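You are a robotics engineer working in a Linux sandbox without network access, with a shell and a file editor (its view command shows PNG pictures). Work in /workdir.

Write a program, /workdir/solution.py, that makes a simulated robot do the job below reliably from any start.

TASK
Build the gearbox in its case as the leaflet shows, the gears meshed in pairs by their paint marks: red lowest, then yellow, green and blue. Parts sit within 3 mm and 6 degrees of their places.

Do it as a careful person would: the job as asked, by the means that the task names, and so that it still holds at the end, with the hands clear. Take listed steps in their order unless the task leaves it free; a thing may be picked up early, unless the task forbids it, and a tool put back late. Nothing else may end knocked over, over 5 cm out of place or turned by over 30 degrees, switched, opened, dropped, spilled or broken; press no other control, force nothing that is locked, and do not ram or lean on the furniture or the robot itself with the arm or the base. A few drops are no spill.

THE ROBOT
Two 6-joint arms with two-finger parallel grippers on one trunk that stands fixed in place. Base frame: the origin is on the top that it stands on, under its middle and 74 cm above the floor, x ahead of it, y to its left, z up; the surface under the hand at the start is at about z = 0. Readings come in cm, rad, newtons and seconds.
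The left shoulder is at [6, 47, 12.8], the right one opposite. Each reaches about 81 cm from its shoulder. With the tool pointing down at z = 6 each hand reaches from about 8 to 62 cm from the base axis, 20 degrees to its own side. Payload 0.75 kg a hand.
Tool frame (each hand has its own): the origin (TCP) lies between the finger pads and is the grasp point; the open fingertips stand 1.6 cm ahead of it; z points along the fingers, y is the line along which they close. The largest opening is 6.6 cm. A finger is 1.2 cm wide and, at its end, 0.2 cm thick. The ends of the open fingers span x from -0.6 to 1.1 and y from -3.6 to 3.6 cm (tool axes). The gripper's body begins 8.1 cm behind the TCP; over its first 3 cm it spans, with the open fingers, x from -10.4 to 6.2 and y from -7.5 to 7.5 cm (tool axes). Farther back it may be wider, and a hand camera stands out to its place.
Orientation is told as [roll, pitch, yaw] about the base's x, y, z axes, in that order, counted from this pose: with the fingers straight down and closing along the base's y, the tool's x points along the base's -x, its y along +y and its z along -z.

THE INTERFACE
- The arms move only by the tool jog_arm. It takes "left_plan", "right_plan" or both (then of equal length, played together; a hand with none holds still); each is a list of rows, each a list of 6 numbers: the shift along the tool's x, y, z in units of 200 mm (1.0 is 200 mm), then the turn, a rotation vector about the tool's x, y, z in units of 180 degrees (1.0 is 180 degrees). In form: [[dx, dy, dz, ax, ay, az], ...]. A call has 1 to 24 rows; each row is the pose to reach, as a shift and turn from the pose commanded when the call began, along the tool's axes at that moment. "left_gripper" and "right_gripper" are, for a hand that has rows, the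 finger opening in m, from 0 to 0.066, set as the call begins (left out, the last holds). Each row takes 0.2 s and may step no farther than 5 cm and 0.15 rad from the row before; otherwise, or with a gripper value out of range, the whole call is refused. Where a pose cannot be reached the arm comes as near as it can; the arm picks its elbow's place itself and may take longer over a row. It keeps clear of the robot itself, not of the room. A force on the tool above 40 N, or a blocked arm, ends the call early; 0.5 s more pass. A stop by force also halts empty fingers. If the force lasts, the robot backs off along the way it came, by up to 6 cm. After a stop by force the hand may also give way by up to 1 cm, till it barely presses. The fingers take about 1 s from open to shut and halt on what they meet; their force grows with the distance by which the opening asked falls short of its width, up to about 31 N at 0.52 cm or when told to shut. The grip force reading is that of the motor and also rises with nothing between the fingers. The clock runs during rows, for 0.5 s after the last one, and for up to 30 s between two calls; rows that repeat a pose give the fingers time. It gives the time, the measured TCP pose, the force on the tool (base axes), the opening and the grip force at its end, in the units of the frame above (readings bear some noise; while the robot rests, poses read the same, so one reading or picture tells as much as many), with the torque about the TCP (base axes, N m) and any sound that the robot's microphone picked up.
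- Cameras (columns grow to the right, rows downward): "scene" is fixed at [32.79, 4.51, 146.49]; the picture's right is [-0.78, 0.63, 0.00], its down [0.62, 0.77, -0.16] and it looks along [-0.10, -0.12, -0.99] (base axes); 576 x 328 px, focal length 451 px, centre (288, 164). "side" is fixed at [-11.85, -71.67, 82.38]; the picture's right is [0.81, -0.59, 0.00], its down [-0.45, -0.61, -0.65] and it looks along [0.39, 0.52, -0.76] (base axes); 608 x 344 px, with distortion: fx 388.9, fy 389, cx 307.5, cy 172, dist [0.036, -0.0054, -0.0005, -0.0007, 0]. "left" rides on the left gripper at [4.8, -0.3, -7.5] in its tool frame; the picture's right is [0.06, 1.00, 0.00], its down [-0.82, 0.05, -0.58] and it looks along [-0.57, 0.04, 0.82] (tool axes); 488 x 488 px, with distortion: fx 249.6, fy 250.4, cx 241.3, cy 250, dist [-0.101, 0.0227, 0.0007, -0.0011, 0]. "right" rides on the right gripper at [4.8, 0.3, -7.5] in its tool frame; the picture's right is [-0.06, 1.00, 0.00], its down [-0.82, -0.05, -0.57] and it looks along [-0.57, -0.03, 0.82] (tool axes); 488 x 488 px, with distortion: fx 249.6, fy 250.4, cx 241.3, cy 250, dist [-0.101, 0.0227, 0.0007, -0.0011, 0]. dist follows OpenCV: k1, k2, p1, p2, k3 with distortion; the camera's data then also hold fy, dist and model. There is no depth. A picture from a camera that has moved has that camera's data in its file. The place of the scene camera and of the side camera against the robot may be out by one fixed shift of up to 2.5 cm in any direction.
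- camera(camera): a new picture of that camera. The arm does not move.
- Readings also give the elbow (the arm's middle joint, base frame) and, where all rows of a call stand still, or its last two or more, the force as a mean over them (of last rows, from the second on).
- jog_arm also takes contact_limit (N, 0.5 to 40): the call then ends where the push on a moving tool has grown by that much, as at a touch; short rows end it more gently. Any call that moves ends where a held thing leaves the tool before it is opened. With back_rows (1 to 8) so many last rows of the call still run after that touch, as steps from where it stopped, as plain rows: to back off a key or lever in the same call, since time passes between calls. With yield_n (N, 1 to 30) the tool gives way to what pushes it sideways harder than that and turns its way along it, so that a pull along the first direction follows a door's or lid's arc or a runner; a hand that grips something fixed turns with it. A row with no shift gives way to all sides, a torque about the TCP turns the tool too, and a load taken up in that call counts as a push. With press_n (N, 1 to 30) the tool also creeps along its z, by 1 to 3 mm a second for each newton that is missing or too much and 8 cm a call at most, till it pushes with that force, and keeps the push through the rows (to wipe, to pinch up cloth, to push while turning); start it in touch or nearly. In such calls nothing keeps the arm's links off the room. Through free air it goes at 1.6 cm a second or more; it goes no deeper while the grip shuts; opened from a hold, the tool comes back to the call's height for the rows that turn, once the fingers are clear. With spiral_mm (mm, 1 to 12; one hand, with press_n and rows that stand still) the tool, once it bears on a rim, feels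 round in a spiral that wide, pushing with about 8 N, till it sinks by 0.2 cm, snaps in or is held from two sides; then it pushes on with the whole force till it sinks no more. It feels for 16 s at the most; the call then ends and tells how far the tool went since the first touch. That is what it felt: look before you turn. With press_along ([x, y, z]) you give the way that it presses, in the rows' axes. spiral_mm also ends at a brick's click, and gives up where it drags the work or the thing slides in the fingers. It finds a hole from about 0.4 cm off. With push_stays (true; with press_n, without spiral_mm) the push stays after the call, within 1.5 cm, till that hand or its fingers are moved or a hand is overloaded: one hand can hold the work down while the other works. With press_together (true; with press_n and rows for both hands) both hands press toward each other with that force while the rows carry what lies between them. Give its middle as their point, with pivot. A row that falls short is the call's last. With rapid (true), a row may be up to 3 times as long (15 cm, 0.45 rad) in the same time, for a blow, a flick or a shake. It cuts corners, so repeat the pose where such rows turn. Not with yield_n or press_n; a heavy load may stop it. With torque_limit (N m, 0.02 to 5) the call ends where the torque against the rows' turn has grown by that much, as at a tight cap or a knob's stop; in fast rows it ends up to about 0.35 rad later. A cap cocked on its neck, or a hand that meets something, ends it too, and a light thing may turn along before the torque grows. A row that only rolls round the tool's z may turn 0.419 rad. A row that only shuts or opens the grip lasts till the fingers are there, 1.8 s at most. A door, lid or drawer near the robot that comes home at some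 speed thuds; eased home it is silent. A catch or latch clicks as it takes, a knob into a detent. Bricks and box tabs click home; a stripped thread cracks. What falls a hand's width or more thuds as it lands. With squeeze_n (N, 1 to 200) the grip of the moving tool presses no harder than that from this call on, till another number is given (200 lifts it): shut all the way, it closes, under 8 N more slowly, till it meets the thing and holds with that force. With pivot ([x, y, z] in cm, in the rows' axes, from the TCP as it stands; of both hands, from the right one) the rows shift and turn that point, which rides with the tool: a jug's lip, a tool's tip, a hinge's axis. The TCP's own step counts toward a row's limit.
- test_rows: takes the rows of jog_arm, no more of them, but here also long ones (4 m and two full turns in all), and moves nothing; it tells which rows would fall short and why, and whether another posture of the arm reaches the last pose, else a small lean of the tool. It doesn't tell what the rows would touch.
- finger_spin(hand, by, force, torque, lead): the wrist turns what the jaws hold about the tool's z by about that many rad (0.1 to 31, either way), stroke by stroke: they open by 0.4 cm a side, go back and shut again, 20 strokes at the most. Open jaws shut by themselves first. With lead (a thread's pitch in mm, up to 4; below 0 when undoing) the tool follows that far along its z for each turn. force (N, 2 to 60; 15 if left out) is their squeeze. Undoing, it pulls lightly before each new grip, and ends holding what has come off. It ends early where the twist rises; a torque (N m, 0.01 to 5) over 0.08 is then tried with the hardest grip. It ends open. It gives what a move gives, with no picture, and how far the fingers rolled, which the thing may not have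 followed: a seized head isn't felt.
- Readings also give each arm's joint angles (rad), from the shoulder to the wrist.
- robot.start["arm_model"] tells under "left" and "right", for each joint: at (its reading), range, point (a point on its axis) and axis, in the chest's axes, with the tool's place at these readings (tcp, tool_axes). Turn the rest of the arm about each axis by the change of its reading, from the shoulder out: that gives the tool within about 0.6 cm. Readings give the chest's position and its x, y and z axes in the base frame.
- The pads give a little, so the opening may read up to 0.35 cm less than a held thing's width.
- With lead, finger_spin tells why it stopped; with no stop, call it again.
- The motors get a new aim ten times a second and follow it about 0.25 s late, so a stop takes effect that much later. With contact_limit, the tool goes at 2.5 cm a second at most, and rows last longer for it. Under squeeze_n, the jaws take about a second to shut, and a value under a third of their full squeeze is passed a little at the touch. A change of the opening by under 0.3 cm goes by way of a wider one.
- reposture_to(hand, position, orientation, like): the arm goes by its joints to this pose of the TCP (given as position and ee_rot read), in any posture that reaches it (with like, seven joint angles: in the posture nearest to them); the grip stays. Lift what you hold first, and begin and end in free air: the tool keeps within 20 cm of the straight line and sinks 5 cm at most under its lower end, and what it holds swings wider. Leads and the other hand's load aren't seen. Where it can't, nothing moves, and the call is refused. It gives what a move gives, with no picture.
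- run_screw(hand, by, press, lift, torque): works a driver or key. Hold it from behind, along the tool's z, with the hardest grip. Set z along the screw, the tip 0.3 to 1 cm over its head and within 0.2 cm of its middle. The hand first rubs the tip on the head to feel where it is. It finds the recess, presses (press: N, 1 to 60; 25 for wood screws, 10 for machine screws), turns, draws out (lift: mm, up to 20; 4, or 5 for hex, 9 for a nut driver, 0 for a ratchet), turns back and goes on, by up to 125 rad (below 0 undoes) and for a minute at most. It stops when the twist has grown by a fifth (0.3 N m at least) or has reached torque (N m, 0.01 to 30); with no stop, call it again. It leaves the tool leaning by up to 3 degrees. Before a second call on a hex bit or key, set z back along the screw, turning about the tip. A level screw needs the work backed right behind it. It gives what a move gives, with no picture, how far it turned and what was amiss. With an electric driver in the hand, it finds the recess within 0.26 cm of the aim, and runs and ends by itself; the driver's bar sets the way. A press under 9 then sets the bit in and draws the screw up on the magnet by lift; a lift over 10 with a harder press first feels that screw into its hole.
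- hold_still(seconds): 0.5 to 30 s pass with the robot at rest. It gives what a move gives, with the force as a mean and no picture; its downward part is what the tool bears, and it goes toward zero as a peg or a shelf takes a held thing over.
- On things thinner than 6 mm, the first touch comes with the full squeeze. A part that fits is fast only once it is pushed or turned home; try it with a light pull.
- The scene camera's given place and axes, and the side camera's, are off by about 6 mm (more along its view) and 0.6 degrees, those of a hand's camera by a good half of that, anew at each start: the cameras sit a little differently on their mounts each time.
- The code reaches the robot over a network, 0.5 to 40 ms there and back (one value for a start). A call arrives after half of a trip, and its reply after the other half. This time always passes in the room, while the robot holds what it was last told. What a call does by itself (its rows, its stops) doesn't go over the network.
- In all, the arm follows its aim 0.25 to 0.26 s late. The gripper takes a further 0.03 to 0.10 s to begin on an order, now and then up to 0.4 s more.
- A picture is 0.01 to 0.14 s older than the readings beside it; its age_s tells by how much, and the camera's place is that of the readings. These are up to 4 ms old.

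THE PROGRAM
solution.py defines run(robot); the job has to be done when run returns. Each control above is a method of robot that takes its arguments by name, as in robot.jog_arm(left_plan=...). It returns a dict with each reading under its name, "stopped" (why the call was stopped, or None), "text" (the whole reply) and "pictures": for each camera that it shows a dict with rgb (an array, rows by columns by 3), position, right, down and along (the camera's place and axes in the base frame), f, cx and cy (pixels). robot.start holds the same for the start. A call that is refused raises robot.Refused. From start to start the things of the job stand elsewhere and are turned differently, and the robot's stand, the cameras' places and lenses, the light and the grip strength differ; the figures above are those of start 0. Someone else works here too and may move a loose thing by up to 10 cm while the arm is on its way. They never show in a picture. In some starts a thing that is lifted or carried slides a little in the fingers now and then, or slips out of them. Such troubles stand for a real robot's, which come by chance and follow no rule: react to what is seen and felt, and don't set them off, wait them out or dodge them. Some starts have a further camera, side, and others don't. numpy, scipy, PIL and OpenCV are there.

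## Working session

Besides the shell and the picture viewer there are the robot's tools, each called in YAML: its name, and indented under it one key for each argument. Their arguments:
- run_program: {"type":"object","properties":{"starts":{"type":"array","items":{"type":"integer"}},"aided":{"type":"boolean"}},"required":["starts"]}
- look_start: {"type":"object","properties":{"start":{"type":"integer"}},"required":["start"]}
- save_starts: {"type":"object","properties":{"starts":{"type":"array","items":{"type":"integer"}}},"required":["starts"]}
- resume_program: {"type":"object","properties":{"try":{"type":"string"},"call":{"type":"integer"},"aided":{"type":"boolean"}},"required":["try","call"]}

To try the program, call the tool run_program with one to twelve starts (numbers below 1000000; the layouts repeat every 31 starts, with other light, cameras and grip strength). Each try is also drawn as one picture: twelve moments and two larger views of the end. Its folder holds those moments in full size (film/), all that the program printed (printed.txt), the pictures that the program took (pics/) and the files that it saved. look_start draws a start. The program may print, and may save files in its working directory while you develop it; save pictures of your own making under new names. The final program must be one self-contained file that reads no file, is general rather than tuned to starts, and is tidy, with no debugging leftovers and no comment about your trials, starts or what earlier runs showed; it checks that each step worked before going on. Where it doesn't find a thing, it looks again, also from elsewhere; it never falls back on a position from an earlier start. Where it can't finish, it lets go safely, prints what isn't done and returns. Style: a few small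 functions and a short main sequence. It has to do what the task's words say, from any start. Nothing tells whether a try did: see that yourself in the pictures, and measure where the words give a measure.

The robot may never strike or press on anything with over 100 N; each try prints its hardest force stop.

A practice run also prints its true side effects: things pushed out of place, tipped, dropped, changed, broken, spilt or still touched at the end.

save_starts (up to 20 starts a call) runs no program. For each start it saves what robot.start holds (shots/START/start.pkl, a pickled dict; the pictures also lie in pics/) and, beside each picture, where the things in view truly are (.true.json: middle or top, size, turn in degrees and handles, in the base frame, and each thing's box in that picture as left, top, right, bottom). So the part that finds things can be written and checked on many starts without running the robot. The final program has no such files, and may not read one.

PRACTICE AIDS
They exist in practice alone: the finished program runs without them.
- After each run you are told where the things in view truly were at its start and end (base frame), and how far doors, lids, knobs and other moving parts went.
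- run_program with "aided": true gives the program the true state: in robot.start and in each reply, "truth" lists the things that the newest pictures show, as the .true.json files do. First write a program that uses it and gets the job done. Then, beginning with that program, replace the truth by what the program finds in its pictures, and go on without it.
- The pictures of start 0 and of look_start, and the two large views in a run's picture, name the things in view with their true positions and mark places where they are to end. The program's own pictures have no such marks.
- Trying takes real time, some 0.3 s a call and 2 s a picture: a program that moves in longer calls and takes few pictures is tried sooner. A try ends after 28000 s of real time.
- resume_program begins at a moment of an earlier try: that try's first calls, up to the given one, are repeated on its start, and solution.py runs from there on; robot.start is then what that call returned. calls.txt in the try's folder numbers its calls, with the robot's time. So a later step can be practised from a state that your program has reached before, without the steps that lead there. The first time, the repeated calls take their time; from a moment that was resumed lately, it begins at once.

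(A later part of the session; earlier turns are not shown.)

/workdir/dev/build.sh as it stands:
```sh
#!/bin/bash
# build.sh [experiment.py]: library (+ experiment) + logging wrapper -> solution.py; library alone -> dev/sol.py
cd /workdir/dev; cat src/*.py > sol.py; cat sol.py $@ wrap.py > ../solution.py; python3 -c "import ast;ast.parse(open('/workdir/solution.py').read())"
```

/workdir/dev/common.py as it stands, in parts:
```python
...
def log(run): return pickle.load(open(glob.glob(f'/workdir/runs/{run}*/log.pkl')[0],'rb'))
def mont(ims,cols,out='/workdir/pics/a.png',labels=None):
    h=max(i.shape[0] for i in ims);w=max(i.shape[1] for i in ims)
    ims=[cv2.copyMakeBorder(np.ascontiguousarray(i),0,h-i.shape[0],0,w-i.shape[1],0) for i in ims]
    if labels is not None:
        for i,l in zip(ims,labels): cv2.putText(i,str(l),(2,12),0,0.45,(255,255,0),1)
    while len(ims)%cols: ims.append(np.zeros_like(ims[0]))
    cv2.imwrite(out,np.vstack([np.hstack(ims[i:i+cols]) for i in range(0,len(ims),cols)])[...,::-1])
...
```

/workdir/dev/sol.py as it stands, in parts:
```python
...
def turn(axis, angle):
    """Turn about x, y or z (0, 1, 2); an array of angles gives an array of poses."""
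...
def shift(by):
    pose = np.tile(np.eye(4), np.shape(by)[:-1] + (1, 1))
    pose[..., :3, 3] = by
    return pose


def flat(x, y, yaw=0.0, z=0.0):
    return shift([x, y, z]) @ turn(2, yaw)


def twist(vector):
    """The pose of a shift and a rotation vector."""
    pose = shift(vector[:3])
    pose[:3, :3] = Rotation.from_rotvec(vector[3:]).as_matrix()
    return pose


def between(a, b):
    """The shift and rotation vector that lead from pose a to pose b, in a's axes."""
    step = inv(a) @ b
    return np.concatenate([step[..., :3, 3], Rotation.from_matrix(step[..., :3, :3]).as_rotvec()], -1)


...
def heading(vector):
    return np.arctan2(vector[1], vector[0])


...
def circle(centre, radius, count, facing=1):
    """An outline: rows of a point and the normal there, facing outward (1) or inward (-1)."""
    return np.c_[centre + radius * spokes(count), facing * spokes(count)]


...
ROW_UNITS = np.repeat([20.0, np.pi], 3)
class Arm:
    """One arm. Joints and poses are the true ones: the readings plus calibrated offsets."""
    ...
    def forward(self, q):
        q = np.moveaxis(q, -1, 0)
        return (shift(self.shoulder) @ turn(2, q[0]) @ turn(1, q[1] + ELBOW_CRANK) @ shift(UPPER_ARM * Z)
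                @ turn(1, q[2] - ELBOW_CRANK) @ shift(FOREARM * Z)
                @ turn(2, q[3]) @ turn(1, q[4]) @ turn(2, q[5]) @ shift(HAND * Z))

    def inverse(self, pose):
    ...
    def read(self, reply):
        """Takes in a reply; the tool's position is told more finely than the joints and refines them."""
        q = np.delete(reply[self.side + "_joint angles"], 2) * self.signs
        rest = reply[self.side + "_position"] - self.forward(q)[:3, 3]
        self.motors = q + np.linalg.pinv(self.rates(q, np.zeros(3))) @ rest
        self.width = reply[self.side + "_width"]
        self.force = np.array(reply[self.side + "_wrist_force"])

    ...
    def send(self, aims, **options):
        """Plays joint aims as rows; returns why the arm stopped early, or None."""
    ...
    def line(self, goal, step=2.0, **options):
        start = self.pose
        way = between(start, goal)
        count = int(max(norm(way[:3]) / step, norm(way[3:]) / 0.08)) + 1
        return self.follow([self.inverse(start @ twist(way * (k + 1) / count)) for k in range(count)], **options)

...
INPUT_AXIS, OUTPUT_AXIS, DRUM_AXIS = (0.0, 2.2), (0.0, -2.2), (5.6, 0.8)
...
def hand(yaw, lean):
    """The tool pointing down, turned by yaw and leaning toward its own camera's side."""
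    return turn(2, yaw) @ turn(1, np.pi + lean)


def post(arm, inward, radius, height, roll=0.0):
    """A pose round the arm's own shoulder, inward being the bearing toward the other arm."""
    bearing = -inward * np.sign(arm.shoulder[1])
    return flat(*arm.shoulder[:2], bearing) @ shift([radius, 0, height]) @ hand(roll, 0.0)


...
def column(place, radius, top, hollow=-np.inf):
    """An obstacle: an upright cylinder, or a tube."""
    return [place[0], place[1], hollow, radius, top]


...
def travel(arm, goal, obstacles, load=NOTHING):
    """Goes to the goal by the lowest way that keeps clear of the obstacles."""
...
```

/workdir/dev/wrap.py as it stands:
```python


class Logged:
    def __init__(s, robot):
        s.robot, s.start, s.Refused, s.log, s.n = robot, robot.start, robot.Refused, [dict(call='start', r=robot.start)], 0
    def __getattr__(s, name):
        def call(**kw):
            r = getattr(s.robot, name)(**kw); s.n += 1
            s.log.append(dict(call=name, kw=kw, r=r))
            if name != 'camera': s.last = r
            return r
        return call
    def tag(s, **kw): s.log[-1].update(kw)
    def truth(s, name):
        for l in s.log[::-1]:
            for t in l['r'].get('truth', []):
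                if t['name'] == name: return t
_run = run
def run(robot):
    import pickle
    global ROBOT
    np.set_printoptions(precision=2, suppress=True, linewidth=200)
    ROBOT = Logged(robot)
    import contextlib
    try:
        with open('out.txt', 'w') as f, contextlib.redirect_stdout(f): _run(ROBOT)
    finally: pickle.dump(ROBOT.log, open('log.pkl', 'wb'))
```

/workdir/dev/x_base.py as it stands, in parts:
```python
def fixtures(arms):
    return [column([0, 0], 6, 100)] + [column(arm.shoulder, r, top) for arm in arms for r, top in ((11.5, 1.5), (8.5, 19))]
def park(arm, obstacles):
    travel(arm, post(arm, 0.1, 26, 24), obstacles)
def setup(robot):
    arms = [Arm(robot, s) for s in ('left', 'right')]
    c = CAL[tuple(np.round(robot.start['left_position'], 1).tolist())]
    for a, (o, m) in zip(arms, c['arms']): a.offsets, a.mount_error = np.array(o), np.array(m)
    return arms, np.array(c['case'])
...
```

```bash
cd /workdir/dev; grep -v "^left\|^right\|^chest\|^clock" ../runs/008_start21/out.txt; cat > tagged.py <<'E'
from common import *; import sys
L=log(sys.argv[1]); tags=sys.argv[2].split(','); a,b=(int(sys.argv[3]),int(sys.argv[4])) if len(sys.argv)>4 else (0,9999)
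ims=[];lab=[]
for i,l in enumerate(L):
    if l['call']=='camera' and (l.get('tag') in tags or tags==['all']) and a<=i<=b:
        p=list(l['r']['pictures'].values())[0]; ims.append(p['rgb'][:400,44:444]); lab.append(f"{i} {l.get('tag')} {l.get('part','')}")
mont(ims[:20],5,labels=lab)
E
python3 tagged.py 008_start21 before,held,over,in,after
```

```text
[12] down       small ball bearing: true [33.8 46.4  0.6] tilt 0 yaw 30.0 z [0.0, 1.1] in tool [0.28 0.03 1.52] w 4.9 F [-2.4  0.5  0. ] stopped None ['clock: 15.2']
[13] shut       small ball bearing: true [33.8 45.9  0.6] tilt 0 yaw 30.0 z [0.0, 1.1] in tool [ 0.33 -0.32  1.53] w 3.38 F [-3.  -0.7 -0.4] stopped None ['clock: 16.7']
[15] lifted     small ball bearing: true [33.9 46.   5.5] tilt 0 yaw 30.0 z [4.9, 6.0] in tool [ 0.31 -0.28  1.53] w 3.38 F [-0.3  0.7 -4.6] stopped None ['clock: 18.4']
[29] over       small ball bearing: true [-0.18  2.02  5.8 ] tilt 0 yaw -41.0 z [5.2, 6.4] in tool [ 0.03 -0.27  1.68] w 3.38 F [-3.7  7.1 -1.5] stopped None ['clock: 33.8']
[31] pressed    small ball bearing: true [-0.08  1.82  5.  ] tilt 13 yaw -41.0 z [3.9, 6.1] in tool [ 0.16 -0.19  1.46] w 3.39 F [ 0.  -1.2 12.5] stopped None ['clock: 52.2', 'the left tool went since the first touch: [-0.14, 0.09, -0.44]']
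the left tool went since the first touch: [-0.14, 0.09, -0.44]
[32] opened     small ball bearing: true [-0.18  1.82  5.  ] tilt 12 yaw -42.0 z [3.9, 6.0] in tool [ 0.23 -0.87  1.36] w 4.88 F [-0.1  3.8  5.3] stopped None ['clock: 53.5']
motors - aim [ 11.41  20.55   5.77   7.26 -30.33  18.24] [ -3.47 -11.22   6.14  -7.02  -8.43  -4.24]
[34] left       small ball bearing: true [-0.18  1.82  5.  ] tilt 12 yaw -42.0 z [3.9, 6.0] in tool [-0.2  -0.67  4.93] w 4.9 F [-0.6  0.2 -3.5] stopped None ['clock: 55.1']
[49] down       large ball bearing: true [ 19.8 -39.4   0.6] tilt 0 yaw -9.0 z [0.0, 1.1] in tool [ 0.37 -0.23  3.22] w 5.4 F [0.7 1.3 2.7] stopped None ['clock: 72.5']
[50] shut       large ball bearing: true [ 19.8 -39.4   0.6] tilt 0 yaw -9.0 z [0.0, 1.1] in tool [ 0.27 -0.2   3.13] w 0.0 F [ 1.3 -0.3  0.8] stopped None ['clock: 74.4']
[52] lifted     large ball bearing: true [ 19.8 -39.4   0.6] tilt 0 yaw -9.0 z [0.0, 1.1] in tool [-0.03 -0.42  8.07] w 0.0 F [ 0.1 -0.6 -4. ] stopped None ['clock: 76.2']
[65] over       large ball bearing: true [ -7.69 -39.63   0.6 ] tilt 0 yaw -9.0 z [0.0, 1.1] in tool [38.41  1.08  6.76] w 0.0 F [ 0.  -1.3 -2.1] stopped None ['clock: 89.3']
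[67] pressed    large ball bearing: true [ -7.69 -39.63   0.6 ] tilt 0 yaw -9.0 z [0.0, 1.1] in tool [38.63  1.12  3.17] w 0.0 F [-0.6 -1.7 -0.5] stopped stopped in row 6 (right hand): it sank and bears again, or is held from two sides; the commanded pose is now the measured one ['clock: 97.8', 'the right tool went since the first touch: [-0.1, -0.27, -0.78]', 'stopped in row 6 (right hand): it sank and bears again, or is held from two sides; the commanded pose is now the measured one']
the right tool went since the first touch: [-0.1, -0.27, -0.78]
stopped in row 6 (right hand): it sank and bears again, or is held from two sides; the commanded pose is now the measured one
[68] opened     large ball bearing: true [ -7.69 -39.63   0.6 ] tilt 0 yaw -9.0 z [0.0, 1.1] in tool [38.62  1.36  3.13] w 0.06 F [ 1.9 -0.5 -1. ] stopped None ['clock: 103.8']
motors - aim [-3.47 -0.74  0.26 -0.18 -1.47 -5.  ] [  5.81 -23.27   1.34   2.17 -12.89   5.83]
[70] left       large ball bearing: true [ -7.69 -39.63   0.6 ] tilt 0 yaw -9.0 z [0.0, 1.1] in tool [38.55  0.92  4.21] w 0.34 F [0.2 0.  1.9] stopped stopped in row 6 (right hand): the force on the tool passed its limit at 46 N (the readings are from after the stop); the commanded pose is now the measured one ['clock: 105.4', 'stops so far: 1, the hardest at 46 N', 'stopped in row 6 (right hand): the force on the tool passed its limit at 46 N (the readings are from after the stop); the commanded pose is now the measured one']
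[76] down       input shaft: true [27.8 27.7  7. ] tilt 0 yaw -96.0 z [0.4, 13.6] in tool [ 0.26 -0.05  5.17] w 2.89 F [-0.4 -0.2  2.2] stopped None ['clock: 116.7', 'stops so far: 1, the hardest at 46 N']
[77] shut       input shaft: true [27.8 27.6  7. ] tilt 1 yaw -96.0 z [0.4, 13.6] in tool [ 0.33 -0.15  5.07] w 1.42 F [ 2.6 -1.8  4.1] stopped None ['clock: 118.4', 'stops so far: 1, the hardest at 46 N']
[79] lifted     input shaft: true [27.7 27.9 11.8] tilt 1 yaw -96.0 z [5.2, 18.4] in tool [ 0.29 -0.15  5.07] w 1.42 F [ 0.4 -0.5 -5.7] stopped None ['clock: 120.0', 'stops so far: 1, the hardest at 46 N']
[92] over       input shaft: true [-0.08  1.82 12.2 ] tilt 1 yaw 155.0 z [5.6, 18.9] in tool [-0.21 -0.29  5.18] w 1.42 F [-1.   2.4 -5.2] stopped None ['clock: 132.7', 'stops so far: 1, the hardest at 46 N']
[94] pressed    input shaft: true [-0.08  1.62 11.8 ] tilt 1 yaw 157.0 z [5.2, 18.4] in tool [-0.16 -0.32  4.82] w 1.42 F [-3.1  8.6  3.5] stopped None ['clock: 150.7', 'the left tool went since the first touch: [-0.15, 0.23, -0.32]', 'stops so far: 1, the hardest at 46 N']
the left tool went since the first touch: [-0.15, 0.23, -0.32]
stops so far: 1, the hardest at 46 N
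[95] opened     input shaft: true [-4.65  5.35  6.4 ] tilt 85 yaw 56.0 z [4.7, 8.0] in tool [ 5.57 -2.23  9.52] w 2.92 F [-1.9  3.   1.2] stopped None ['clock: 152.0', 'stops so far: 1, the hardest at 46 N']
motors - aim [ -12.65    3.06  121.3    12.05 -109.6   -13.41] [  8.61 -24.68 -22.44  -9.31   5.94  -9.59]
[97] left       input shaft: true [-4.65  5.35  6.4 ] tilt 85 yaw 56.0 z [4.7, 8.0] in tool [ 5.44 -2.08 13.82] w 2.92 F [-5.5  9.4 -3.6] stopped None ['clock: 153.6', 'stops so far: 1, the hardest at 46 N']
[106] down       output shaft: true [ 39.6 -15.6   6.4] tilt 0 yaw -66.0 z [0.4, 12.4] in tool [0.28 0.04 4.61] w 3.14 F [-4.8 -3.7  0.2] stopped None ['clock: 167.8', 'stops so far: 1, the hardest at 46 N']
[107] shut       output shaft: true [ 39.4 -15.6   6.4] tilt 1 yaw -66.0 z [0.4, 12.4] in tool [ 0.35 -0.22  4.55] w 1.62 F [-6.1 -5.  -0.7] stopped None ['clock: 169.6', 'stops so far: 1, the hardest at 46 N']
[109] lifted     output shaft: true [ 39.2 -15.7  10.7] tilt 0 yaw -66.0 z [4.7, 16.7] in tool [ 0.32 -0.24  4.55] w 1.62 F [ 0.3  0.6 -6.2] stopped None ['clock: 171.3', 'stops so far: 1, the hardest at 46 N']
[123] over       output shaft: true [-0.42 -2.98 11.8 ] tilt 1 yaw 74.0 z [5.7, 17.8] in tool [0.93 0.06 4.44] w 1.62 F [ -4.3 -11.1  -4.9] stopped None ['clock: 186.6', 'stops so far: 1, the hardest at 46 N']
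[125] pressed    output shaft: true [-0.21 -2.68 10.1 ] tilt 2 yaw 72.0 z [4.1, 16.1] in tool [1.06 0.1  4.21] w 1.62 F [-3.6 -5.8  9. ] stopped None ['clock: 204.9', 'the right tool went since the first touch: [0.08, -0.09, -0.24]', 'stops so far: 1, the hardest at 46 N']
the right tool went since the first touch: [0.08, -0.09, -0.24]
stops so far: 1, the hardest at 46 N
[126] opened     output shaft: true [3.01 0.69 4.7 ] tilt 84 yaw 175.0 z [2.9, 6.6] in tool [-3.52 -0.97  8.79] w 3.12 F [-0.7 -2.7  1.4] stopped None ['clock: 206.3', 'stops so far: 1, the hardest at 46 N']
motors - aim [  -8.     -2.74  102.86    3.87 -112.06   -7.17] [  3.32   0.15 -15.72   1.24   7.5    1.17]
[128] left       output shaft: true [3.01 0.69 4.7 ] tilt 84 yaw 175.0 z [2.9, 6.6] in tool [-3.72 -0.89 13.  ] w 3.12 F [-5.2 -9.6 -3.6] stopped None ['clock: 207.8', 'stops so far: 1, the hardest at 46 N']
```

View /workdir/pics/a.png

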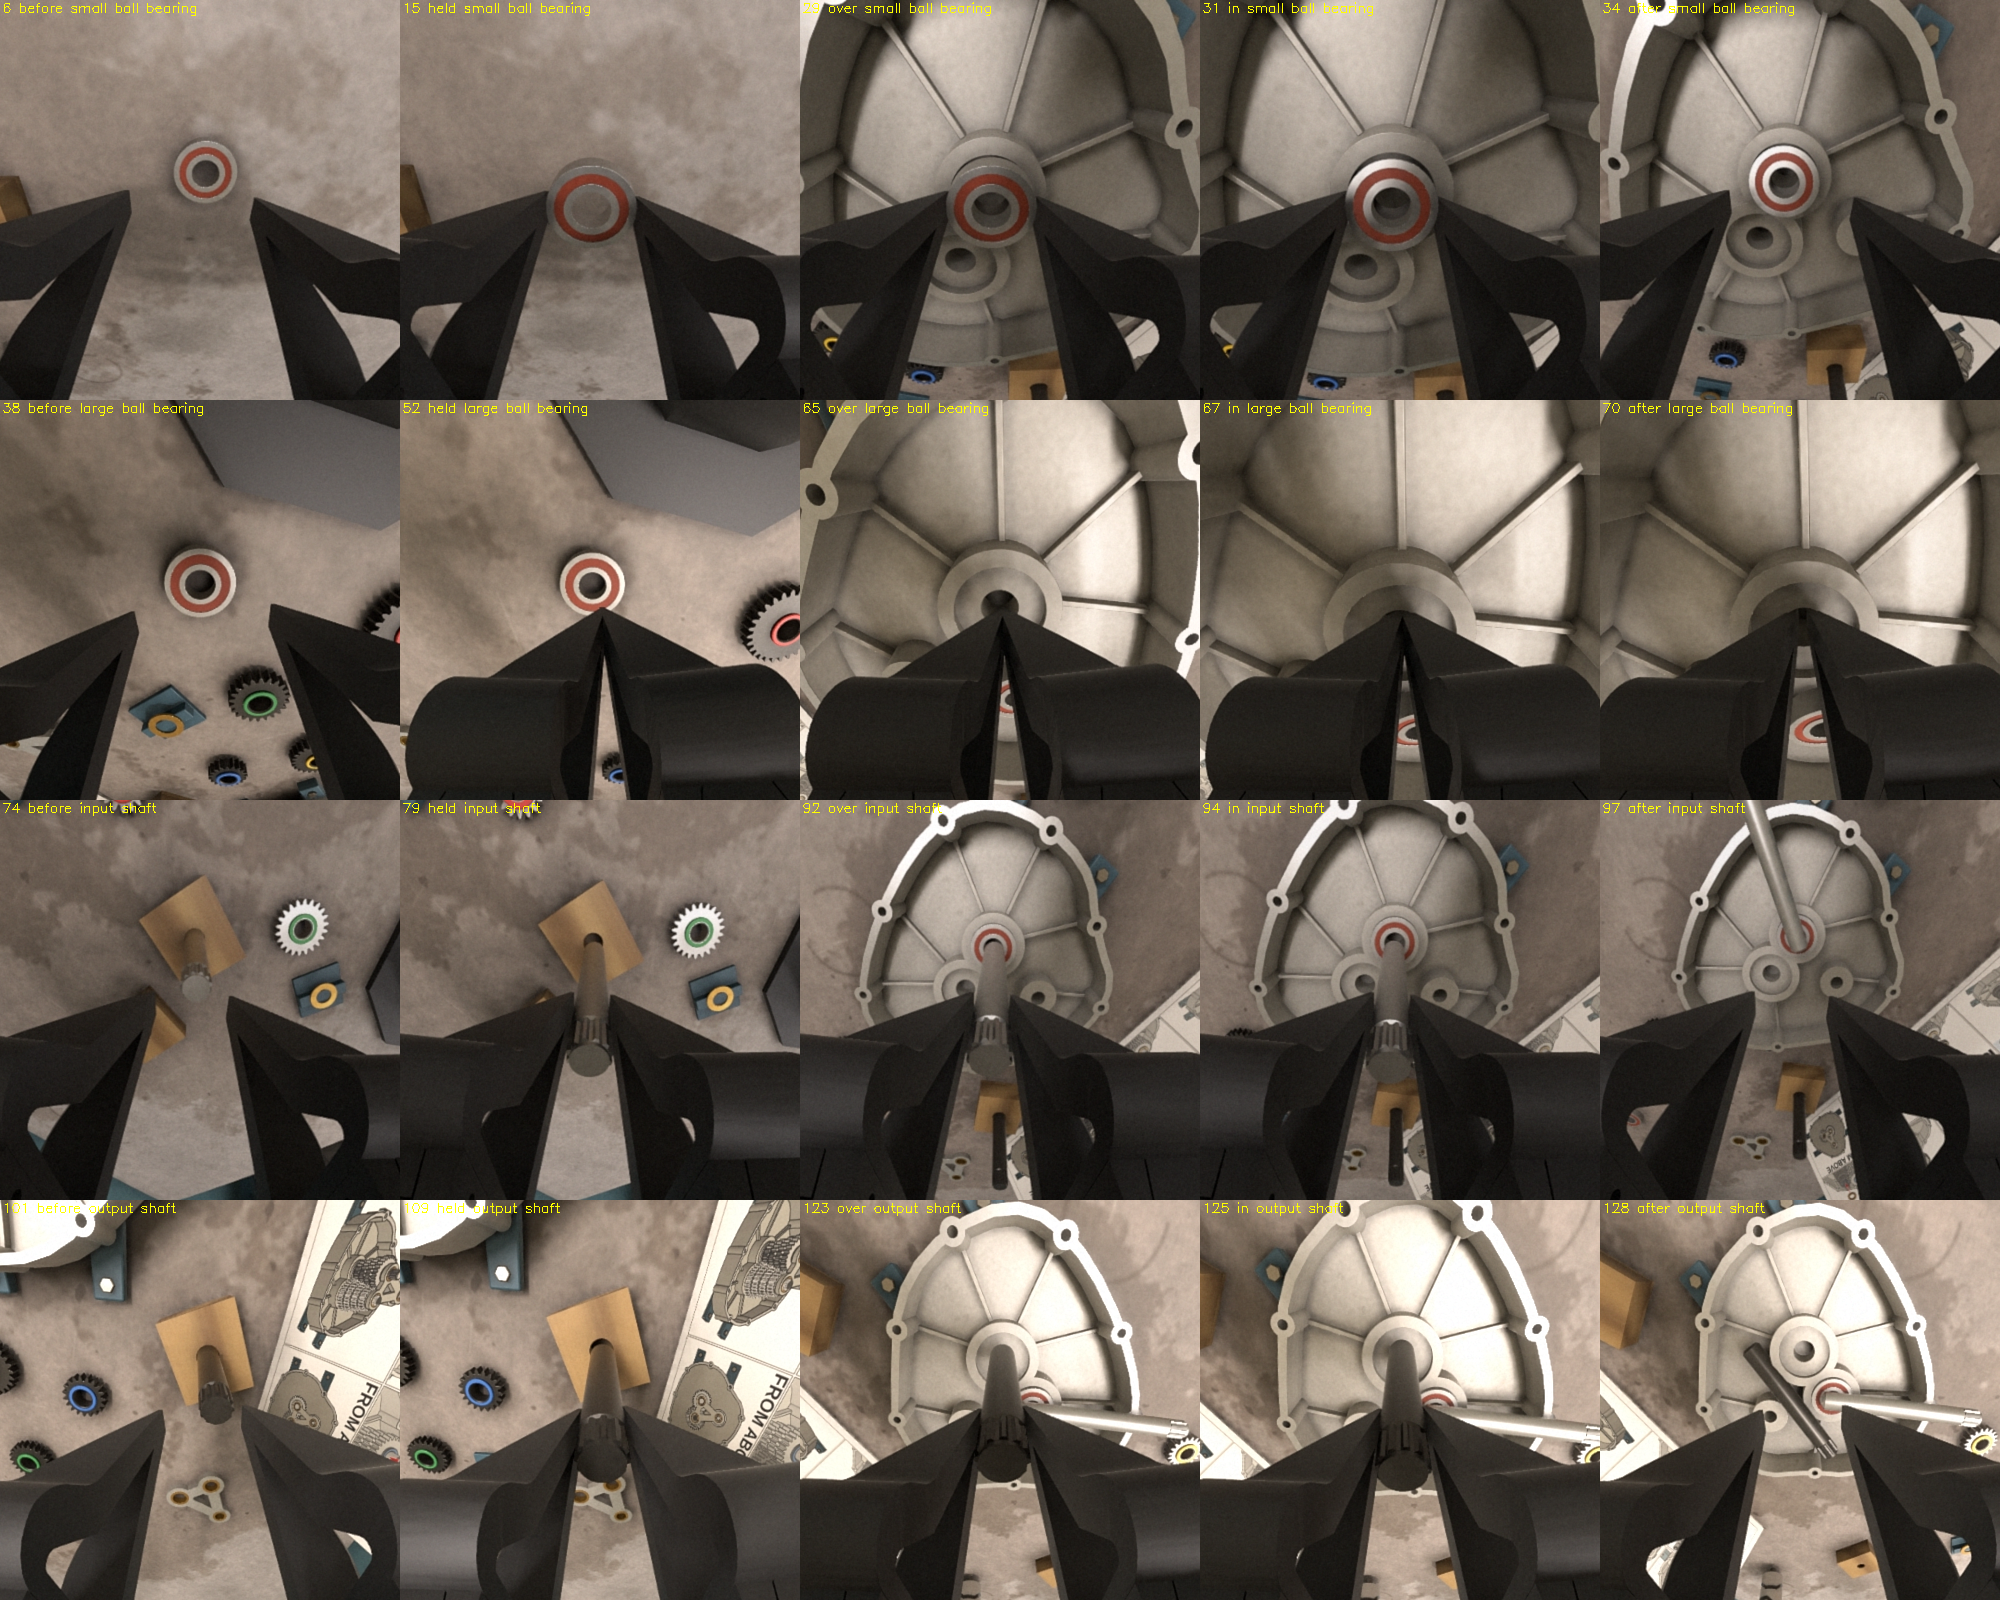

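```bash
cd /workdir/dev; cat > calls.py <<'E'
from common import *; import sys
L=log(sys.argv[1])
for i in range(int(sys.argv[2]),min(int(sys.argv[3])+1,len(L))):
    l=L[i]; r=l['r']
    if l['call']=='camera': print(i,'camera',l['kw'],l.get('tag')); continue
    kw=dict(l['kw']); s='left' if 'left_plan' in kw else 'right'; p=np.array(kw.pop(s+'_plan',[[0]*6]))
    print(i,r['clock'],s,len(p),p[-1,:3]*20,kw,'->',np.array(r[s+'_position']),'F',r[s+'_wrist_force'],'w',r[s+'_width'],[x[:150] for x in r['text'].split('\n') if not x.startswith(('left_','right_','chest','clock','left joints','right joints','stops so'))])
E
python3 calls.py 008_start21 35 50
```

```text
35 59.4 left 19 [ 36.644  18.104 -15.499] {} -> [31.82 43.14 25.04] F [5.0, -1.5, 3.0] w 4.9 []
36 61.1 right 4 [ 0.  0. -0.] {'right_gripper': 0.054000000000000006} -> [ 31.36 -45.35  23.73] F [0.7, 0.4, -1.1] w 5.4 []
37 63.7 right 10 [11.306  6.296 16.429] {} -> [ 20.1  -39.69   7.17] F [3.7, 1.6, 0.3] w 5.4 []
38 camera {'camera': 'right'} before
39 65.2 right 6 [0.103 0.502 5.354] {} -> [ 19.86 -39.58   3.87] F [0.0, 1.2, 2.3] w 5.4 ["right hand out of reach, approached as far as the arm can: row 5 (row 5: the arm would meet the robot's body; short by 0.9 cm and 0.0 rad)"]
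40 66.0 right 1 [0.326 0.118 1.923] {} -> [ 19.85 -39.59   3.86] F [1.2, 1.2, 3.1] w 5.4 ["right hand out of reach, approached as far as the arm can: row 1 (row 1: the arm would meet the robot's body; short by 2.0 cm and 0.035 rad)"]
41 66.7 right 1 [0.31  0.113 1.913] {} -> [ 19.84 -39.59   3.85] F [0.7, 0.5, 2.3] w 5.4 ["right hand out of reach, approached as far as the arm can: row 1 (row 1: the arm would meet the robot's body; short by 2.0 cm and 0.017 rad)"]
42 67.4 right 1 [0.304 0.106 1.903] {} -> [ 19.84 -39.59   3.84] F [0.0, 0.3, 3.0] w 5.4 ["right hand out of reach, approached as far as the arm can: row 1 (row 1: the arm would meet the robot's body; short by 1.9 cm and 0.017 rad)"]
43 68.1 right 1 [0.306 0.107 1.893] {} -> [ 19.82 -39.58   3.78] F [-0.5, 0.3, 3.5] w 5.4 ["right hand out of reach, approached as far as the arm can: row 1 (row 1: the arm would meet the robot's body; short by 1.9 cm and 0.035 rad)"]
44 68.9 right 1 [ 0.386 -0.095  1.833] {} -> [ 19.82 -39.58   3.77] F [-0.2, -0.5, 2.7] w 5.4 ["right hand out of reach, approached as far as the arm can: row 1 (row 1: the arm would meet the robot's body; short by 1.9 cm and 0.035 rad)"]
45 69.6 right 1 [ 0.386 -0.096  1.823] {} -> [ 19.81 -39.59   3.76] F [-0.3, 0.5, 1.5] w 5.4 ["right hand out of reach, approached as far as the arm can: row 1 (row 1: the arm would meet the robot's body; short by 1.8 cm and 0.035 rad)"]
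46 70.3 right 1 [ 0.372 -0.099  1.813] {} -> [ 19.8  -39.59   3.76] F [0.3, 0.4, 1.8] w 5.4 ["right hand out of reach, approached as far as the arm can: row 1 (row 1: the arm would meet the robot's body; short by 1.9 cm and 0.035 rad)"]
47 71.1 right 1 [ 0.366 -0.108  1.813] {} -> [ 19.79 -39.59   3.75] F [0.0, 1.0, 1.7] w 5.4 ["right hand out of reach, approached as far as the arm can: row 1 (row 1: the arm would meet the robot's body; short by 1.9 cm and 0.035 rad)"]
48 71.8 right 1 [ 0.36  -0.117  1.803] {} -> [ 19.79 -39.6    3.75] F [0.1, 0.9, 2.5] w 5.4 ["right hand out of reach, approached as far as the arm can: row 1 (row 1: the arm would meet the robot's body; short by 1.7 cm and 0.035 rad)"]
49 72.5 right 1 [ 0.351 -0.111  1.802] {} -> [ 19.78 -39.6    3.74] F [0.7, 1.3, 2.7] w 5.4 ["right hand out of reach, approached as far as the arm can: row 1 (row 1: the arm would meet the robot's body; short by 1.9 cm and 0.035 rad)"]
50 74.4 right 4 [-0.  0. -0.] {'right_gripper': 0.0} -> [ 19.77 -39.68   3.65] F [1.3, -0.3, 0.8] w 0.0 []
```

```bash
cd /workdir/dev; cat > jfit.py <<'E'
from common import *; import sol as S, sys
class R: pass
def series(run):
    L=log(run); r=R(); r.start=L[0]['r']; arms={s:S.Arm(r,s) for s in ('left','right')}; out={s:[] for s in arms}
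    T={s:a.forward(a.motors) for s,a in arms.items()}
    for i,l in enumerate(L):
        if l['call'] not in('jog_arm','hold_still'): continue
        for s,a in arms.items():
            a.read(l['r']); moved=s+'_plan' in l['kw']
            if moved:
                T[s]=T[s]@S.twist(np.array(l['kw'][s+'_plan'][-1])*S.ROW_UNITS)
                if l['r']['stopped'] or 'out of reach' in l['r']['text'] or 'press_n' in l['kw']: return out
            q=a.motors; P=a.forward(np.vstack([q,q+1e-5*np.eye(6)]))
            Jv=(P[1:,:3,3]-P[0,:3,3]).T/1e-5/100; Jw=(P[0,:3,:3]@S.between(P[0],P[1:])[:,3:].T)/1e-5
            tau=Jv.T@l['r'][s+'_wrist_force']+Jw.T@l['r'][s+'_torque']
            out[s].append(dict(i=i,t=l['r']['clock'],moved=moved,q=q,aim=a.inverse(T[s]),tau=tau,F=np.array(l['r'][s+'_wrist_force']),p=P[0,:3,3]))
    return out
if __name__=='__main__':
    for run in ('007_start21','007_start3','007_start24'):
        o=series(run)
        for s in o:
            d=[x for x in o[s] if x['moved']]
            e=np.array([x['q']-x['aim'] for x in d]); tau=np.array([x['tau'] for x in d])
            print(run,s,'kp',np.array([np.polyfit(e[:,j],tau[:,j],1)[0] for j in range(6)]),'corr',np.array([np.corrcoef(e[:,j],tau[:,j])[0,1] for j in range(6)]))
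            print('   tau pct',np.percentile(tau,[10,90],axis=0).ravel(), '\n   e pct',1000*np.percentile(e,[10,90],axis=0).ravel())
    o=series('007_start21')
    np.set_printoptions(precision=1)
    d=[x for x in o['left'] if 72<=x['i']<=105]
    for a,b in zip(d,d[1:]): print(b['i'],b['t'],b['moved'],'daim',(b['aim']-a['aim'])*1000,'dq',(b['q']-a['q'])*1000,'e',(b['aim']-b['q'])*1000)
E
python3 jfit.py
```

```text
007_start21 left kp [ -2.088 -14.966  62.374   1.411  11.274   3.975] corr [-0.043 -0.194  0.333  0.118  0.043  0.412]
   tau pct [-0.22  -1.19  -3.435 -0.177 -2.913 -0.062  0.339  1.524  3.128  0.117  2.429  0.079] 
   e pct [ -5.115  -7.143 -21.667 -14.033  -5.023  -4.945   8.458  28.447   9.325   7.937  10.124   9.644]
007_start21 right kp [  8.496  -6.997  94.954   2.404 -25.339   3.742] corr [ 0.222 -0.089  0.503  0.147 -0.101  0.398]
   tau pct [-0.218 -0.901 -2.353 -0.119 -2.109 -0.086  0.497  1.552  2.96   0.163  2.145  0.094] 
   e pct [-10.024 -13.215 -11.755  -6.14   -5.105 -10.515   5.523  20.049  11.436  15.809   8.887   6.013]
007_start3 left kp [  8.302 -12.387 112.451   5.862 -21.857   5.155] corr [ 0.152 -0.173  0.554  0.329 -0.081  0.532]
   tau pct [-0.212 -0.951 -3.429 -0.137 -3.105 -0.084  0.439  1.564  3.4    0.18   2.54   0.086] 
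   e pct [ -4.291  -8.133 -17.325 -14.161  -5.47   -4.926   7.973  26.163  11.121   3.062  11.527  13.3  ]
007_start3 right kp [ 14.515 -17.506  85.321  10.357 -31.694   4.12 ] corr [ 0.213 -0.269  0.454  0.457 -0.113  0.357]
   tau pct [-0.298 -0.824 -2.749 -0.199 -2.344 -0.125  0.391  1.22   2.792  0.237  2.24   0.109] 
   e pct [-10.111  -7.53  -15.918  -4.88   -2.93  -12.066   1.248  23.503  10.784  16.533  11.789   4.355]
007_start24 left kp [  3.153 -22.142  65.989   2.112   0.533   5.632] corr [ 0.061 -0.27   0.367  0.116  0.002  0.529]
   tau pct [-0.28  -0.931 -2.856 -0.187 -2.572 -0.094  0.335  1.5    3.124  0.222  2.457  0.095] 
   e pct [ -1.008  -4.936 -18.198 -17.387  -7.244  -6.22   12.155  23.73    9.793   0.832  11.161  11.678]
007_start24 right kp [ 16.523 -22.688 130.728   1.196 -21.548   4.933] corr [ 0.373 -0.331  0.609  0.069 -0.067  0.476]
   tau pct [-0.277 -0.939 -3.509 -0.119 -2.803 -0.092  0.353  1.614  3.47   0.186  2.543  0.112] 
   e pct [-10.904 -13.231 -12.088  -3.892  -6.582  -9.275   5.997  22.68   14.628  16.467   9.199   7.794]
73 120.7 True daim [ -694.1  1021.5 -1252.9     0.8   256.9  -309.4] dq [ -700.1  1027.4 -1279.7    13.2   275.2  -312. ] e [ -0.8  -9.5  18.    2.  -10.2  -1.7]
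74 121.4 True daim [  12.6  -70.4  164.4  -18.7 -116.8   16.6] dq [   8.8  -43.8  150.8  -17.3 -113.7   10. ] e [  3.  -36.2  31.6   0.7 -13.3   4.9]
75 122.1 True daim [-6.3 -8.6  3.6 10.7  5.  -0. ] dq [  0.6 -13.6  14.6  10.5  -1.    2. ] e [ -3.9 -31.3  20.6   0.8  -7.3   2.9]
76 122.8 True daim [ -1.8  22.9 -21.  -11.8   2.    0. ] dq [ -0.3  -1.2 -12.5  -9.1   2.5   2. ] e [-5.5 -7.2 12.1 -1.8 -7.8  0.9]
77 123.6 True daim [-1.6  6.1 11.5  9.3 -0.  -5.4] dq [-1.4  7.4  3.1  2.3 -4.1 -2. ] e [-5.7 -8.5 20.4  5.2 -3.7 -2.5]
78 124.4 True daim [-0.  -0.   0.  -0.  -1.5  0. ] dq [-0.7  0.8  1.9 -0.3  3.1  0. ] e [-5.  -9.3 18.5  5.5 -8.2 -2.5]
79 125.2 True daim [  4.8 -19.4 -11.6   1.   -0.    0. ] dq [  0.4  -0.1 -16.4   7.1   8.6   0. ] e [ -0.6 -28.6  23.3  -0.6 -16.8  -2.5]
80 125.9 True daim [ -0.   -2.1  22.8 -11.8  -3.5  -0. ] dq [  0.3  -2.1  22.2 -13.9 -12.1   0. ] e [ -0.9 -28.6  23.8   1.5  -8.2  -2.5]
81 126.7 True daim [  0.   -0.  -19.4  14.1   8.    0. ] dq [  0.1  -0.4 -11.3  10.1  12.8  -3. ] e [ -0.9 -28.2  15.8   5.5 -13.    0.5]
82 127.4 True daim [ -0.    0.   11.9  -8.  -12.8   0. ] dq [ -0.1   0.1   1.3  -2.1 -16.8   0. ] e [ -0.8 -28.3  26.4  -0.4  -8.9   0.5]
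83 128.1 True daim [-0.   0.   0.   0.  12.1 -0. ] dq [-0.3 -0.7  7.7 -0.1 13.3  0. ] e [ -0.5 -27.6  18.7  -0.3 -10.    0.5]
84 128.8 True daim [ 0.   0.  -9.4 -0.  -9.2  0. ] dq [ 0.1 -0.3 -4.6 -1.  -9.5  0. ] e [ -0.7 -27.3  13.9   0.7  -9.7   0.5]
85 130.0 True daim [ -0.   -6.4  35.9   0.  -20.8  -0. ] dq [  0.   -0.8  24.3   0.1 -18.2   0. ] e [ -0.7 -32.9  25.4   0.6 -12.2   0.5]
86 131.5 True daim [ -0.  -13.1  90.1   0.  -77.    0. ] dq [ -0.3 -21.1 102.6   0.9 -85.4   0. ] e [ -0.4 -25.   12.9  -0.3  -3.8   0.5]
87 134.1 True daim [ 300.1 -800.2  957.1   -0.  -155.3  304.6] dq [ 297.7 -821.7  974.6   -4.8 -164.   305. ] e [ 2.1 -3.4 -4.6  4.5  4.9  0.1]
88 135.0 True daim [  2.7  47.   42.    6.1 -58.3  -9.4] dq [  3.2  38.4  31.    0.1 -53.2  -2. ] e [ 1.6  5.2  6.4 10.5 -0.1 -7.3]
89 135.7 True daim [ -5.5 -27.4  11.    4.9  -5.1  -0. ] dq [  0.3 -12.7  11.9   7.2  -8.3  -1. ] e [-4.2 -9.5  5.5  8.1  3.1 -6.3]
90 136.4 True daim [ 0.   0.  -0.  -9.5  5.4  0. ] dq [-0.7 -2.8  3.1 -5.4 -0.   0. ] e [-3.6 -6.7  2.4  4.   8.5 -6.3]
91 137.2 True daim [ 0.  -0.   0.   8.9 -6.9  0. ] dq [ 0.5 -0.   0.7  7.4 -3.5  0. ] e [-4.1 -6.6  1.7  5.5  5.2 -6.3]
92 137.9 True daim [  0.   -0.    0.  -11.3   0.    0. ] dq [-0.7  0.1 -0.6 -5.5  3.5 -2. ] e [-3.4 -6.7  2.2 -0.3  1.6 -4.3]
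93 138.6 True daim [0.  0.  0.  7.2 0.4 0. ] dq [ 0.5  0.3 -0.2 -1.7 -2.3  2. ] e [-3.9 -7.   2.4  8.6  4.4 -6.3]
94 139.4 True daim [-0.  -0.   0.   2.2  0.  -0. ] dq [-0.4 -0.6  1.2  2.7 -0.1  0. ] e [-3.4 -6.4  1.2  8.1  4.5 -6.3]
95 140.1 True daim [ 0.   0.   0.  -0.  -2.1  0. ] dq [-0.1 -0.2  0.2 -0.1  0.2  0. ] e [-3.3 -6.2  1.1  8.2  2.2 -6.3]
96 140.8 True daim [-0.  -0.   0.   0.  -2.4 -0. ] dq [ 0.2  0.   0.  -0.9 -2.   0. ] e [-3.5 -6.3  1.1  9.1  1.8 -6.3]
97 142.0 True daim [  0.   16.4  18.7   0.  -16.9   0. ] dq [  0.4   2.2  14.2   3.3 -19.1   0. ] e [-3.9  7.9  5.6  5.8  4.  -6.3]
98 143.7 True daim [  0.   13.   54.8   0.  -67.8   0. ] dq [ -1.9  15.1  54.7   0.1 -64.6  -2. ] e [-2.1  5.9  5.7  5.7  0.8 -4.3]
99 145.4 True daim [ 404.2 -170.2 -118.5   -5.4  270.9    0. ] dq [ 405.  -155.3 -102.9  -13.9  267.2    3. ] e [-2.9 -9.  -9.9 14.2  4.5 -7.3]
100 148.9 False daim [0. 0. 0. 0. 0. 0.] dq [-0.4 -0.6 -3.2  1.6  1.7  0. ] e [-2.5 -8.4 -6.7 12.6  2.7 -7.3]
101 149.8 False daim [0. 0. 0. 0. 0. 0.] dq [-0.   0.  -0.4  0.   0.4  0. ] e [-2.5 -8.4 -6.3 12.6  2.4 -7.3]
102 150.5 False daim [0. 0. 0. 0. 0. 0.] dq [ 0.  -0.  -0.3  0.  -0.2  0. ] e [-2.5 -8.4 -6.  12.6  2.6 -7.3]
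103 151.2 False daim [0. 0. 0. 0. 0. 0.] dq [ 0.  -0.4 -0.3 -0.   0.1  0. ] e [-2.5 -8.  -5.7 12.6  2.5 -7.3]
104 151.9 False daim [0. 0. 0. 0. 0. 0.] dq [ 0.2 -0.8  0.3  0.2 -0.7  0. ] e [-2.7 -7.2 -6.  12.4  3.2 -7.3]
105 152.7 False daim [0. 0. 0. 0. 0. 0.] dq [ 0.2 -0.4  0.   0.2  0.3  0. ] e [-3.  -6.8 -6.  12.2  2.9 -7.3]
```

```bash
cd /workdir/dev; cat > x2.py <<'E'

def run(robot):
    import time
    arms, case = setup(robot); obst = fixtures(arms) + [column([0, 0], 200, 14.5)]
    for arm in arms: park(arm, obst)
    arm = arms[0]
    for inward in (0, 1.3):
      for lean in (-0.3, 0, 0.3):
        for roll in (0, 0.8, 1.6, 2.4, 2.85):
            rs = np.arange(26, 10, -0.7)
            poses = [post(arm, inward, 30, 24, roll / 2)] + [post(arm, inward, r, 1.7, roll) @ turn(1, lean) for r in rs]
            rows = between(arm.forward(arm.aim), np.array(poses)) / ROW_UNITS
            r = robot.test_rows(left_plan=rows.tolist()); print(inward, lean, roll, r['text'][:400]); robot.tag(tag='probe', what=(inward, lean, roll))
    goal = case @ flat(*INPUT_AXIS, z=8); goal = shift(goal[:3, 3]) @ hand(heading(goal[:3, 3] - arm.shoulder), 0.0)
    travel(arm, shift(10 * Z) @ goal, obst); arm.line(goal)
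    for k in range(3): arm.send([arm.aim] * 24); robot.tag(tag='rows')
    for k in range(3): arm.read(robot.hold_still(seconds=5)); robot.tag(tag='hold')
    for axis, step in ((0, 0.05), (1, 0.05), (2, 0.1)):
        for s in [1] * 10 + [-1] * 20 + [1] * 10:
            arm.send([arm.inverse(arm.forward(arm.aim) @ shift(s * step * np.eye(3)[axis]))]); robot.tag(tag=f'cart{axis}')
    for j, step in ((1, 0.003), (4, 0.0015), (3, 0.0015)):
        for s in [-1] * 8 + [1] * 16 + [-1] * 8:
            arm.send([arm.aim + s * step * np.eye(6)[j]]); robot.tag(tag=f'joint{j}')
E
./build.sh x_cal.py x_base.py x2.py
```

```text
(no output)
```

run_program:
  starts: [21]
  aided: true

```text
start 21: the program ran to its end; ended at 202 s after 256 calls; force stops 0; side effects: none; picture: runs/009_start21/film.png
truly, at the start (base frame, cm): small ball bearing middle [33.8, 46.4, 0.6], turned 30.0 degrees; input shaft middle [27.8, 27.7, 7.0], turned -96.0 degrees; red marked input gear middle [25.6, 16.6, 0.9], turned -63.0 degrees; yellow marked input gear middle [15.1, 18.2, 0.9], turned -66.0 degrees; green marked input gear middle [19.8, 32.8, 0.9], turned 91.0 degrees; blue marked input gear middle [4.9, 29.7, 0.9], turned 146.0 degrees; small shaft washer middle [20.7, 40.0, 1.5], turned -103.0 degrees; large ball bearing middle [19.8, -39.4, 0.6], turned -9.0 degrees; output shaft middle [39.6, -15.6, 6.4], turned -66.0 degrees; red marked output gear middle [9.8, -29.4, 0.9], turned -71.0 degrees; yellow marked output gear middle [19.6, -18.7, 0.9], turned -77.0 degrees; green marked output gear middle [21.0, -29.4, 0.9], turned 29.0 degrees; blue marked output gear middle [28.6, -20.8, 0.9], turned -21.0 degrees; large shaft washer middle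 [28.6, -31.2, 1.5], turned -87.0 degrees; selector drum middle [53.0, 27.9, 5.1], turned 9.0 degrees; bearing plate middle [41.8, -34.7, 0.5], turned -146.0 degrees
truly, at the end (base frame, cm): small ball bearing middle [33.8, 46.4, 0.6], turned 30.0 degrees; input shaft middle [27.8, 27.7, 7.0], turned -96.0 degrees; red marked input gear middle [25.6, 16.6, 0.9], turned -63.0 degrees; yellow marked input gear middle [15.1, 18.2, 0.9], turned -66.0 degrees; green marked input gear middle [19.8, 32.8, 0.9], turned 91.0 degrees; blue marked input gear middle [4.9, 29.7, 0.9], turned 146.0 degrees; small shaft washer middle [20.7, 40.0, 1.5], turned -103.0 degrees; large ball bearing middle [19.8, -39.4, 0.6], turned -9.0 degrees; output shaft middle [39.6, -15.6, 6.4], turned -66.0 degrees; red marked output gear middle [9.8, -29.4, 0.9], turned -71.0 degrees; yellow marked output gear middle [19.6, -18.7, 0.9], turned -77.0 degrees; green marked output gear middle [21.0, -29.4, 0.9], turned 29.0 degrees; blue marked output gear middle [28.6, -20.8, 0.9], turned -21.0 degrees; large shaft washer middle [28.6, -31.2, 1.5], turned -87.0 degrees; selector drum middle [53.0, 27.9, 5.1], turned 9.0 degrees; bearing plate middle [41.8, -34.7, 0.5], turned -146.0 degrees
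```

```bash
cd /workdir/dev; head -c 1500 ../runs/009_start21/out.txt; python3 - <<'E'
from jfit import *
import re
L=log('009_start21')
for l in L:
    if l.get('tag')=='probe':
        m=re.search(r'rows? (\d+)',l['r']['text']); print(l['what'], m and round(26-0.7*(int(m.group(1))-2),1),end='; ')
print()
o=series('009_start21')['left']
import matplotlib; matplotlib.use('Agg'); import matplotlib.pyplot as P
d=[x for x in o if L[x['i']].get('tag')]
a=S.Arm(type('R',(),{'start':L[0]['r']})(),'left')
f,ax=P.subplots(8,1,figsize=(16,16))
q=np.array([x['q'] for x in d]); aim=np.array([x['aim'] for x in d])
for j in range(5): ax[j].plot(1000*(q[:,j]-q[0,j]),'.-'); ax[j].plot(1000*(aim[:,j]-q[0,j]),'.-'); ax[j].grid(); ax[j].set_ylabel(f'q{j}')
T0=a.forward(q[0]); p=S.between(T0,a.forward(q)); pa=S.between(T0,a.forward(aim))
for j in range(3): ax[5+j].plot(10*p[:,j],'.-'); ax[5+j].plot(10*pa[:,j],'.-'); ax[5+j].grid()
P.tight_layout(); P.savefig('/workdir/pics/a.png',dpi=90)
E
```

```text
0 -0.3 0 left hand would fall short: row 13, 14, 15, 16, 17, 18, 19, 20, 21, 22, 23, 24 (row 13: the arm would meet the robot's body; short by 0.8 cm and 0.0 rad; no clear posture reaches the last pose from here)
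0 -0.3 0.8 left hand would fall short: row 13, 14, 15, 16, 17, 18, 19, 20, 21, 22, 23, 24 (row 13: the arm would meet the robot's body; short by 0.6 cm and 0.0 rad; no clear posture reaches the last pose from here)
0 -0.3 1.6 left hand would fall short: row 15, 16, 17, 18, 19, 20, 21, 22, 23, 24 (row 15: the arm would meet the robot's body; short by 0.8 cm and 0.0 rad; no clear posture reaches the last pose from here)
0 -0.3 2.4 left hand would fall short: row 18, 19, 20, 21, 22, 23, 24 (row 18: the arm would meet the robot's body; short by 0.5 cm and 0.0 rad; no clear posture reaches the last pose from here)
0 -0.3 2.85 left hand would fall short: row 22, 23, 24 (row 22: the arm would meet the robot's body; short by 0.8 cm and 0.0 rad; no clear posture reaches the last pose from here)
0 0 0 left hand would fall short: row 21, 22, 23, 24 (row 21: the arm would meet the robot's body; short by 0.8 cm and 0.0 rad; no clear posture reaches the last pose from here)
0 0 0.8 left hand would fall short: row 16, 17, 18, 19, 20, 21, 22, 23, 24 (row 16: the arm would meet the robot's body; short by 0.9 cm and 0.0 rad; no clear posture reaches the last pose from here)
0 0 1.6 left hand would fall short: row 16, 17, 18, 19, 20, 21, 22, 23, 24 (row 16: the arm would meet the robot(0, -0.3, 0) 18.3; (0, -0.3, 0.8) 18.3; (0, -0.3, 1.6) 16.9; (0, -0.3, 2.4) 14.8; (0, -0.3, 2.85) 12.0; (0, 0, 0) 12.7; (0, 0, 0.8) 16.2; (0, 0, 1.6) 16.2; (0, 0, 2.4) 16.2; (0, 0, 2.85) 15.5; (0, 0.3, 0) 11.3; (0, 0.3, 0.8) 15.5; (0, 0.3, 1.6) 17.6; (0, 0.3, 2.4) 19.7; (0, 0.3, 2.85) 23.2; (1.3, -0.3, 0) 17.6; (1.3, -0.3, 0.8) 17.6; (1.3, -0.3, 1.6) 16.9; (1.3, -0.3, 2.4) 14.1; (1.3, -0.3, 2.85) 11.3; (1.3, 0, 0) 14.1; (1.3, 0, 0.8) 15.5; (1.3, 0, 1.6) 15.5; (1.3, 0, 2.4) 15.5; (1.3, 0, 2.85) 14.8; (1.3, 0.3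, 0) 10.6; (1.3, 0.3, 0.8) 14.8; (1.3, 0.3, 1.6) 16.9; (1.3, 0.3, 2.4) 19.0; (1.3, 0.3, 2.85) 22.5; Traceback (most recent call last):
  File "<stdin>", line 9, in <module>
ModuleNotFoundError: No module named 'matplotlib'
```

```bash
cd /workdir/dev; cat >> common.py <<'E'
def plot(panels,out='/workdir/pics/a.png',W=1500,H=190):
    ims=[]
    for name,ys in panels:
        im=np.full((H,W,3),255,np.uint8); lo=min(np.nanmin(y) for y in ys); hi=max(np.nanmax(y) for y in ys)+1e-9; n=max(len(y) for y in ys)
        fy=lambda v:int(H-8-(v-lo)/(hi-lo)*(H-16)); fx=lambda k:int(45+k*(W-55)/n)
        st=10**np.floor(np.log10((hi-lo)/3)); st*= 1 if (hi-lo)/st<9 else 2 if (hi-lo)/st<18 else 5
        for v in np.arange(np.ceil(lo/st)*st,hi,st): cv2.line(im,(40,fy(v)),(W,fy(v)),(220,220,220)); cv2.putText(im,f'{v:.3g}',(0,fy(v)+4),0,0.4,(0,0,0))
        for k in range(0,n,10): cv2.line(im,(fx(k),0),(fx(k),H),(220,220,220)); cv2.putText(im,str(k),(fx(k),H-2),0,0.3,(0,0,0))
        for y,c in zip(ys,[(200,0,0),(0,120,255),(0,160,0),(160,0,160)]):
            p=np.array([(fx(k),fy(v)) for k,v in enumerate(y) if np.isfinite(v)]); cv2.polylines(im,[p],False,c)
            for u in p: cv2.circle(im,tuple(map(int,u)),2,c,-1)
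        cv2.putText(im,name,(50,14),0,0.5,(0,0,0)); cv2.line(im,(0,0),(W,0),(0,0,0)); ims.append(im)
    cv2.imwrite(out,np.vstack(ims))
E
python3 - <<'E'
from jfit import *
L=log('009_start21')
o=series('009_start21')['left']
d=[x for x in o if L[x['i']].get('tag')]
a=S.Arm(type('R',(),{'start':L[0]['r']})(),'left')
q=np.array([x['q'] for x in d]); aim=np.array([x['aim'] for x in d])
T0=a.forward(q[0]); p=S.between(T0,a.forward(q)); pa=S.between(T0,a.forward(aim))
plot([(f'q{j}',[1000*(q[:,j]-q[0,j]),1000*(aim[:,j]-q[0,j])]) for j in range(5)]+[('xyz'[j],[10*p[:,j],10*pa[:,j]]) for j in range(3)])
E
```

```text
(no output)
```

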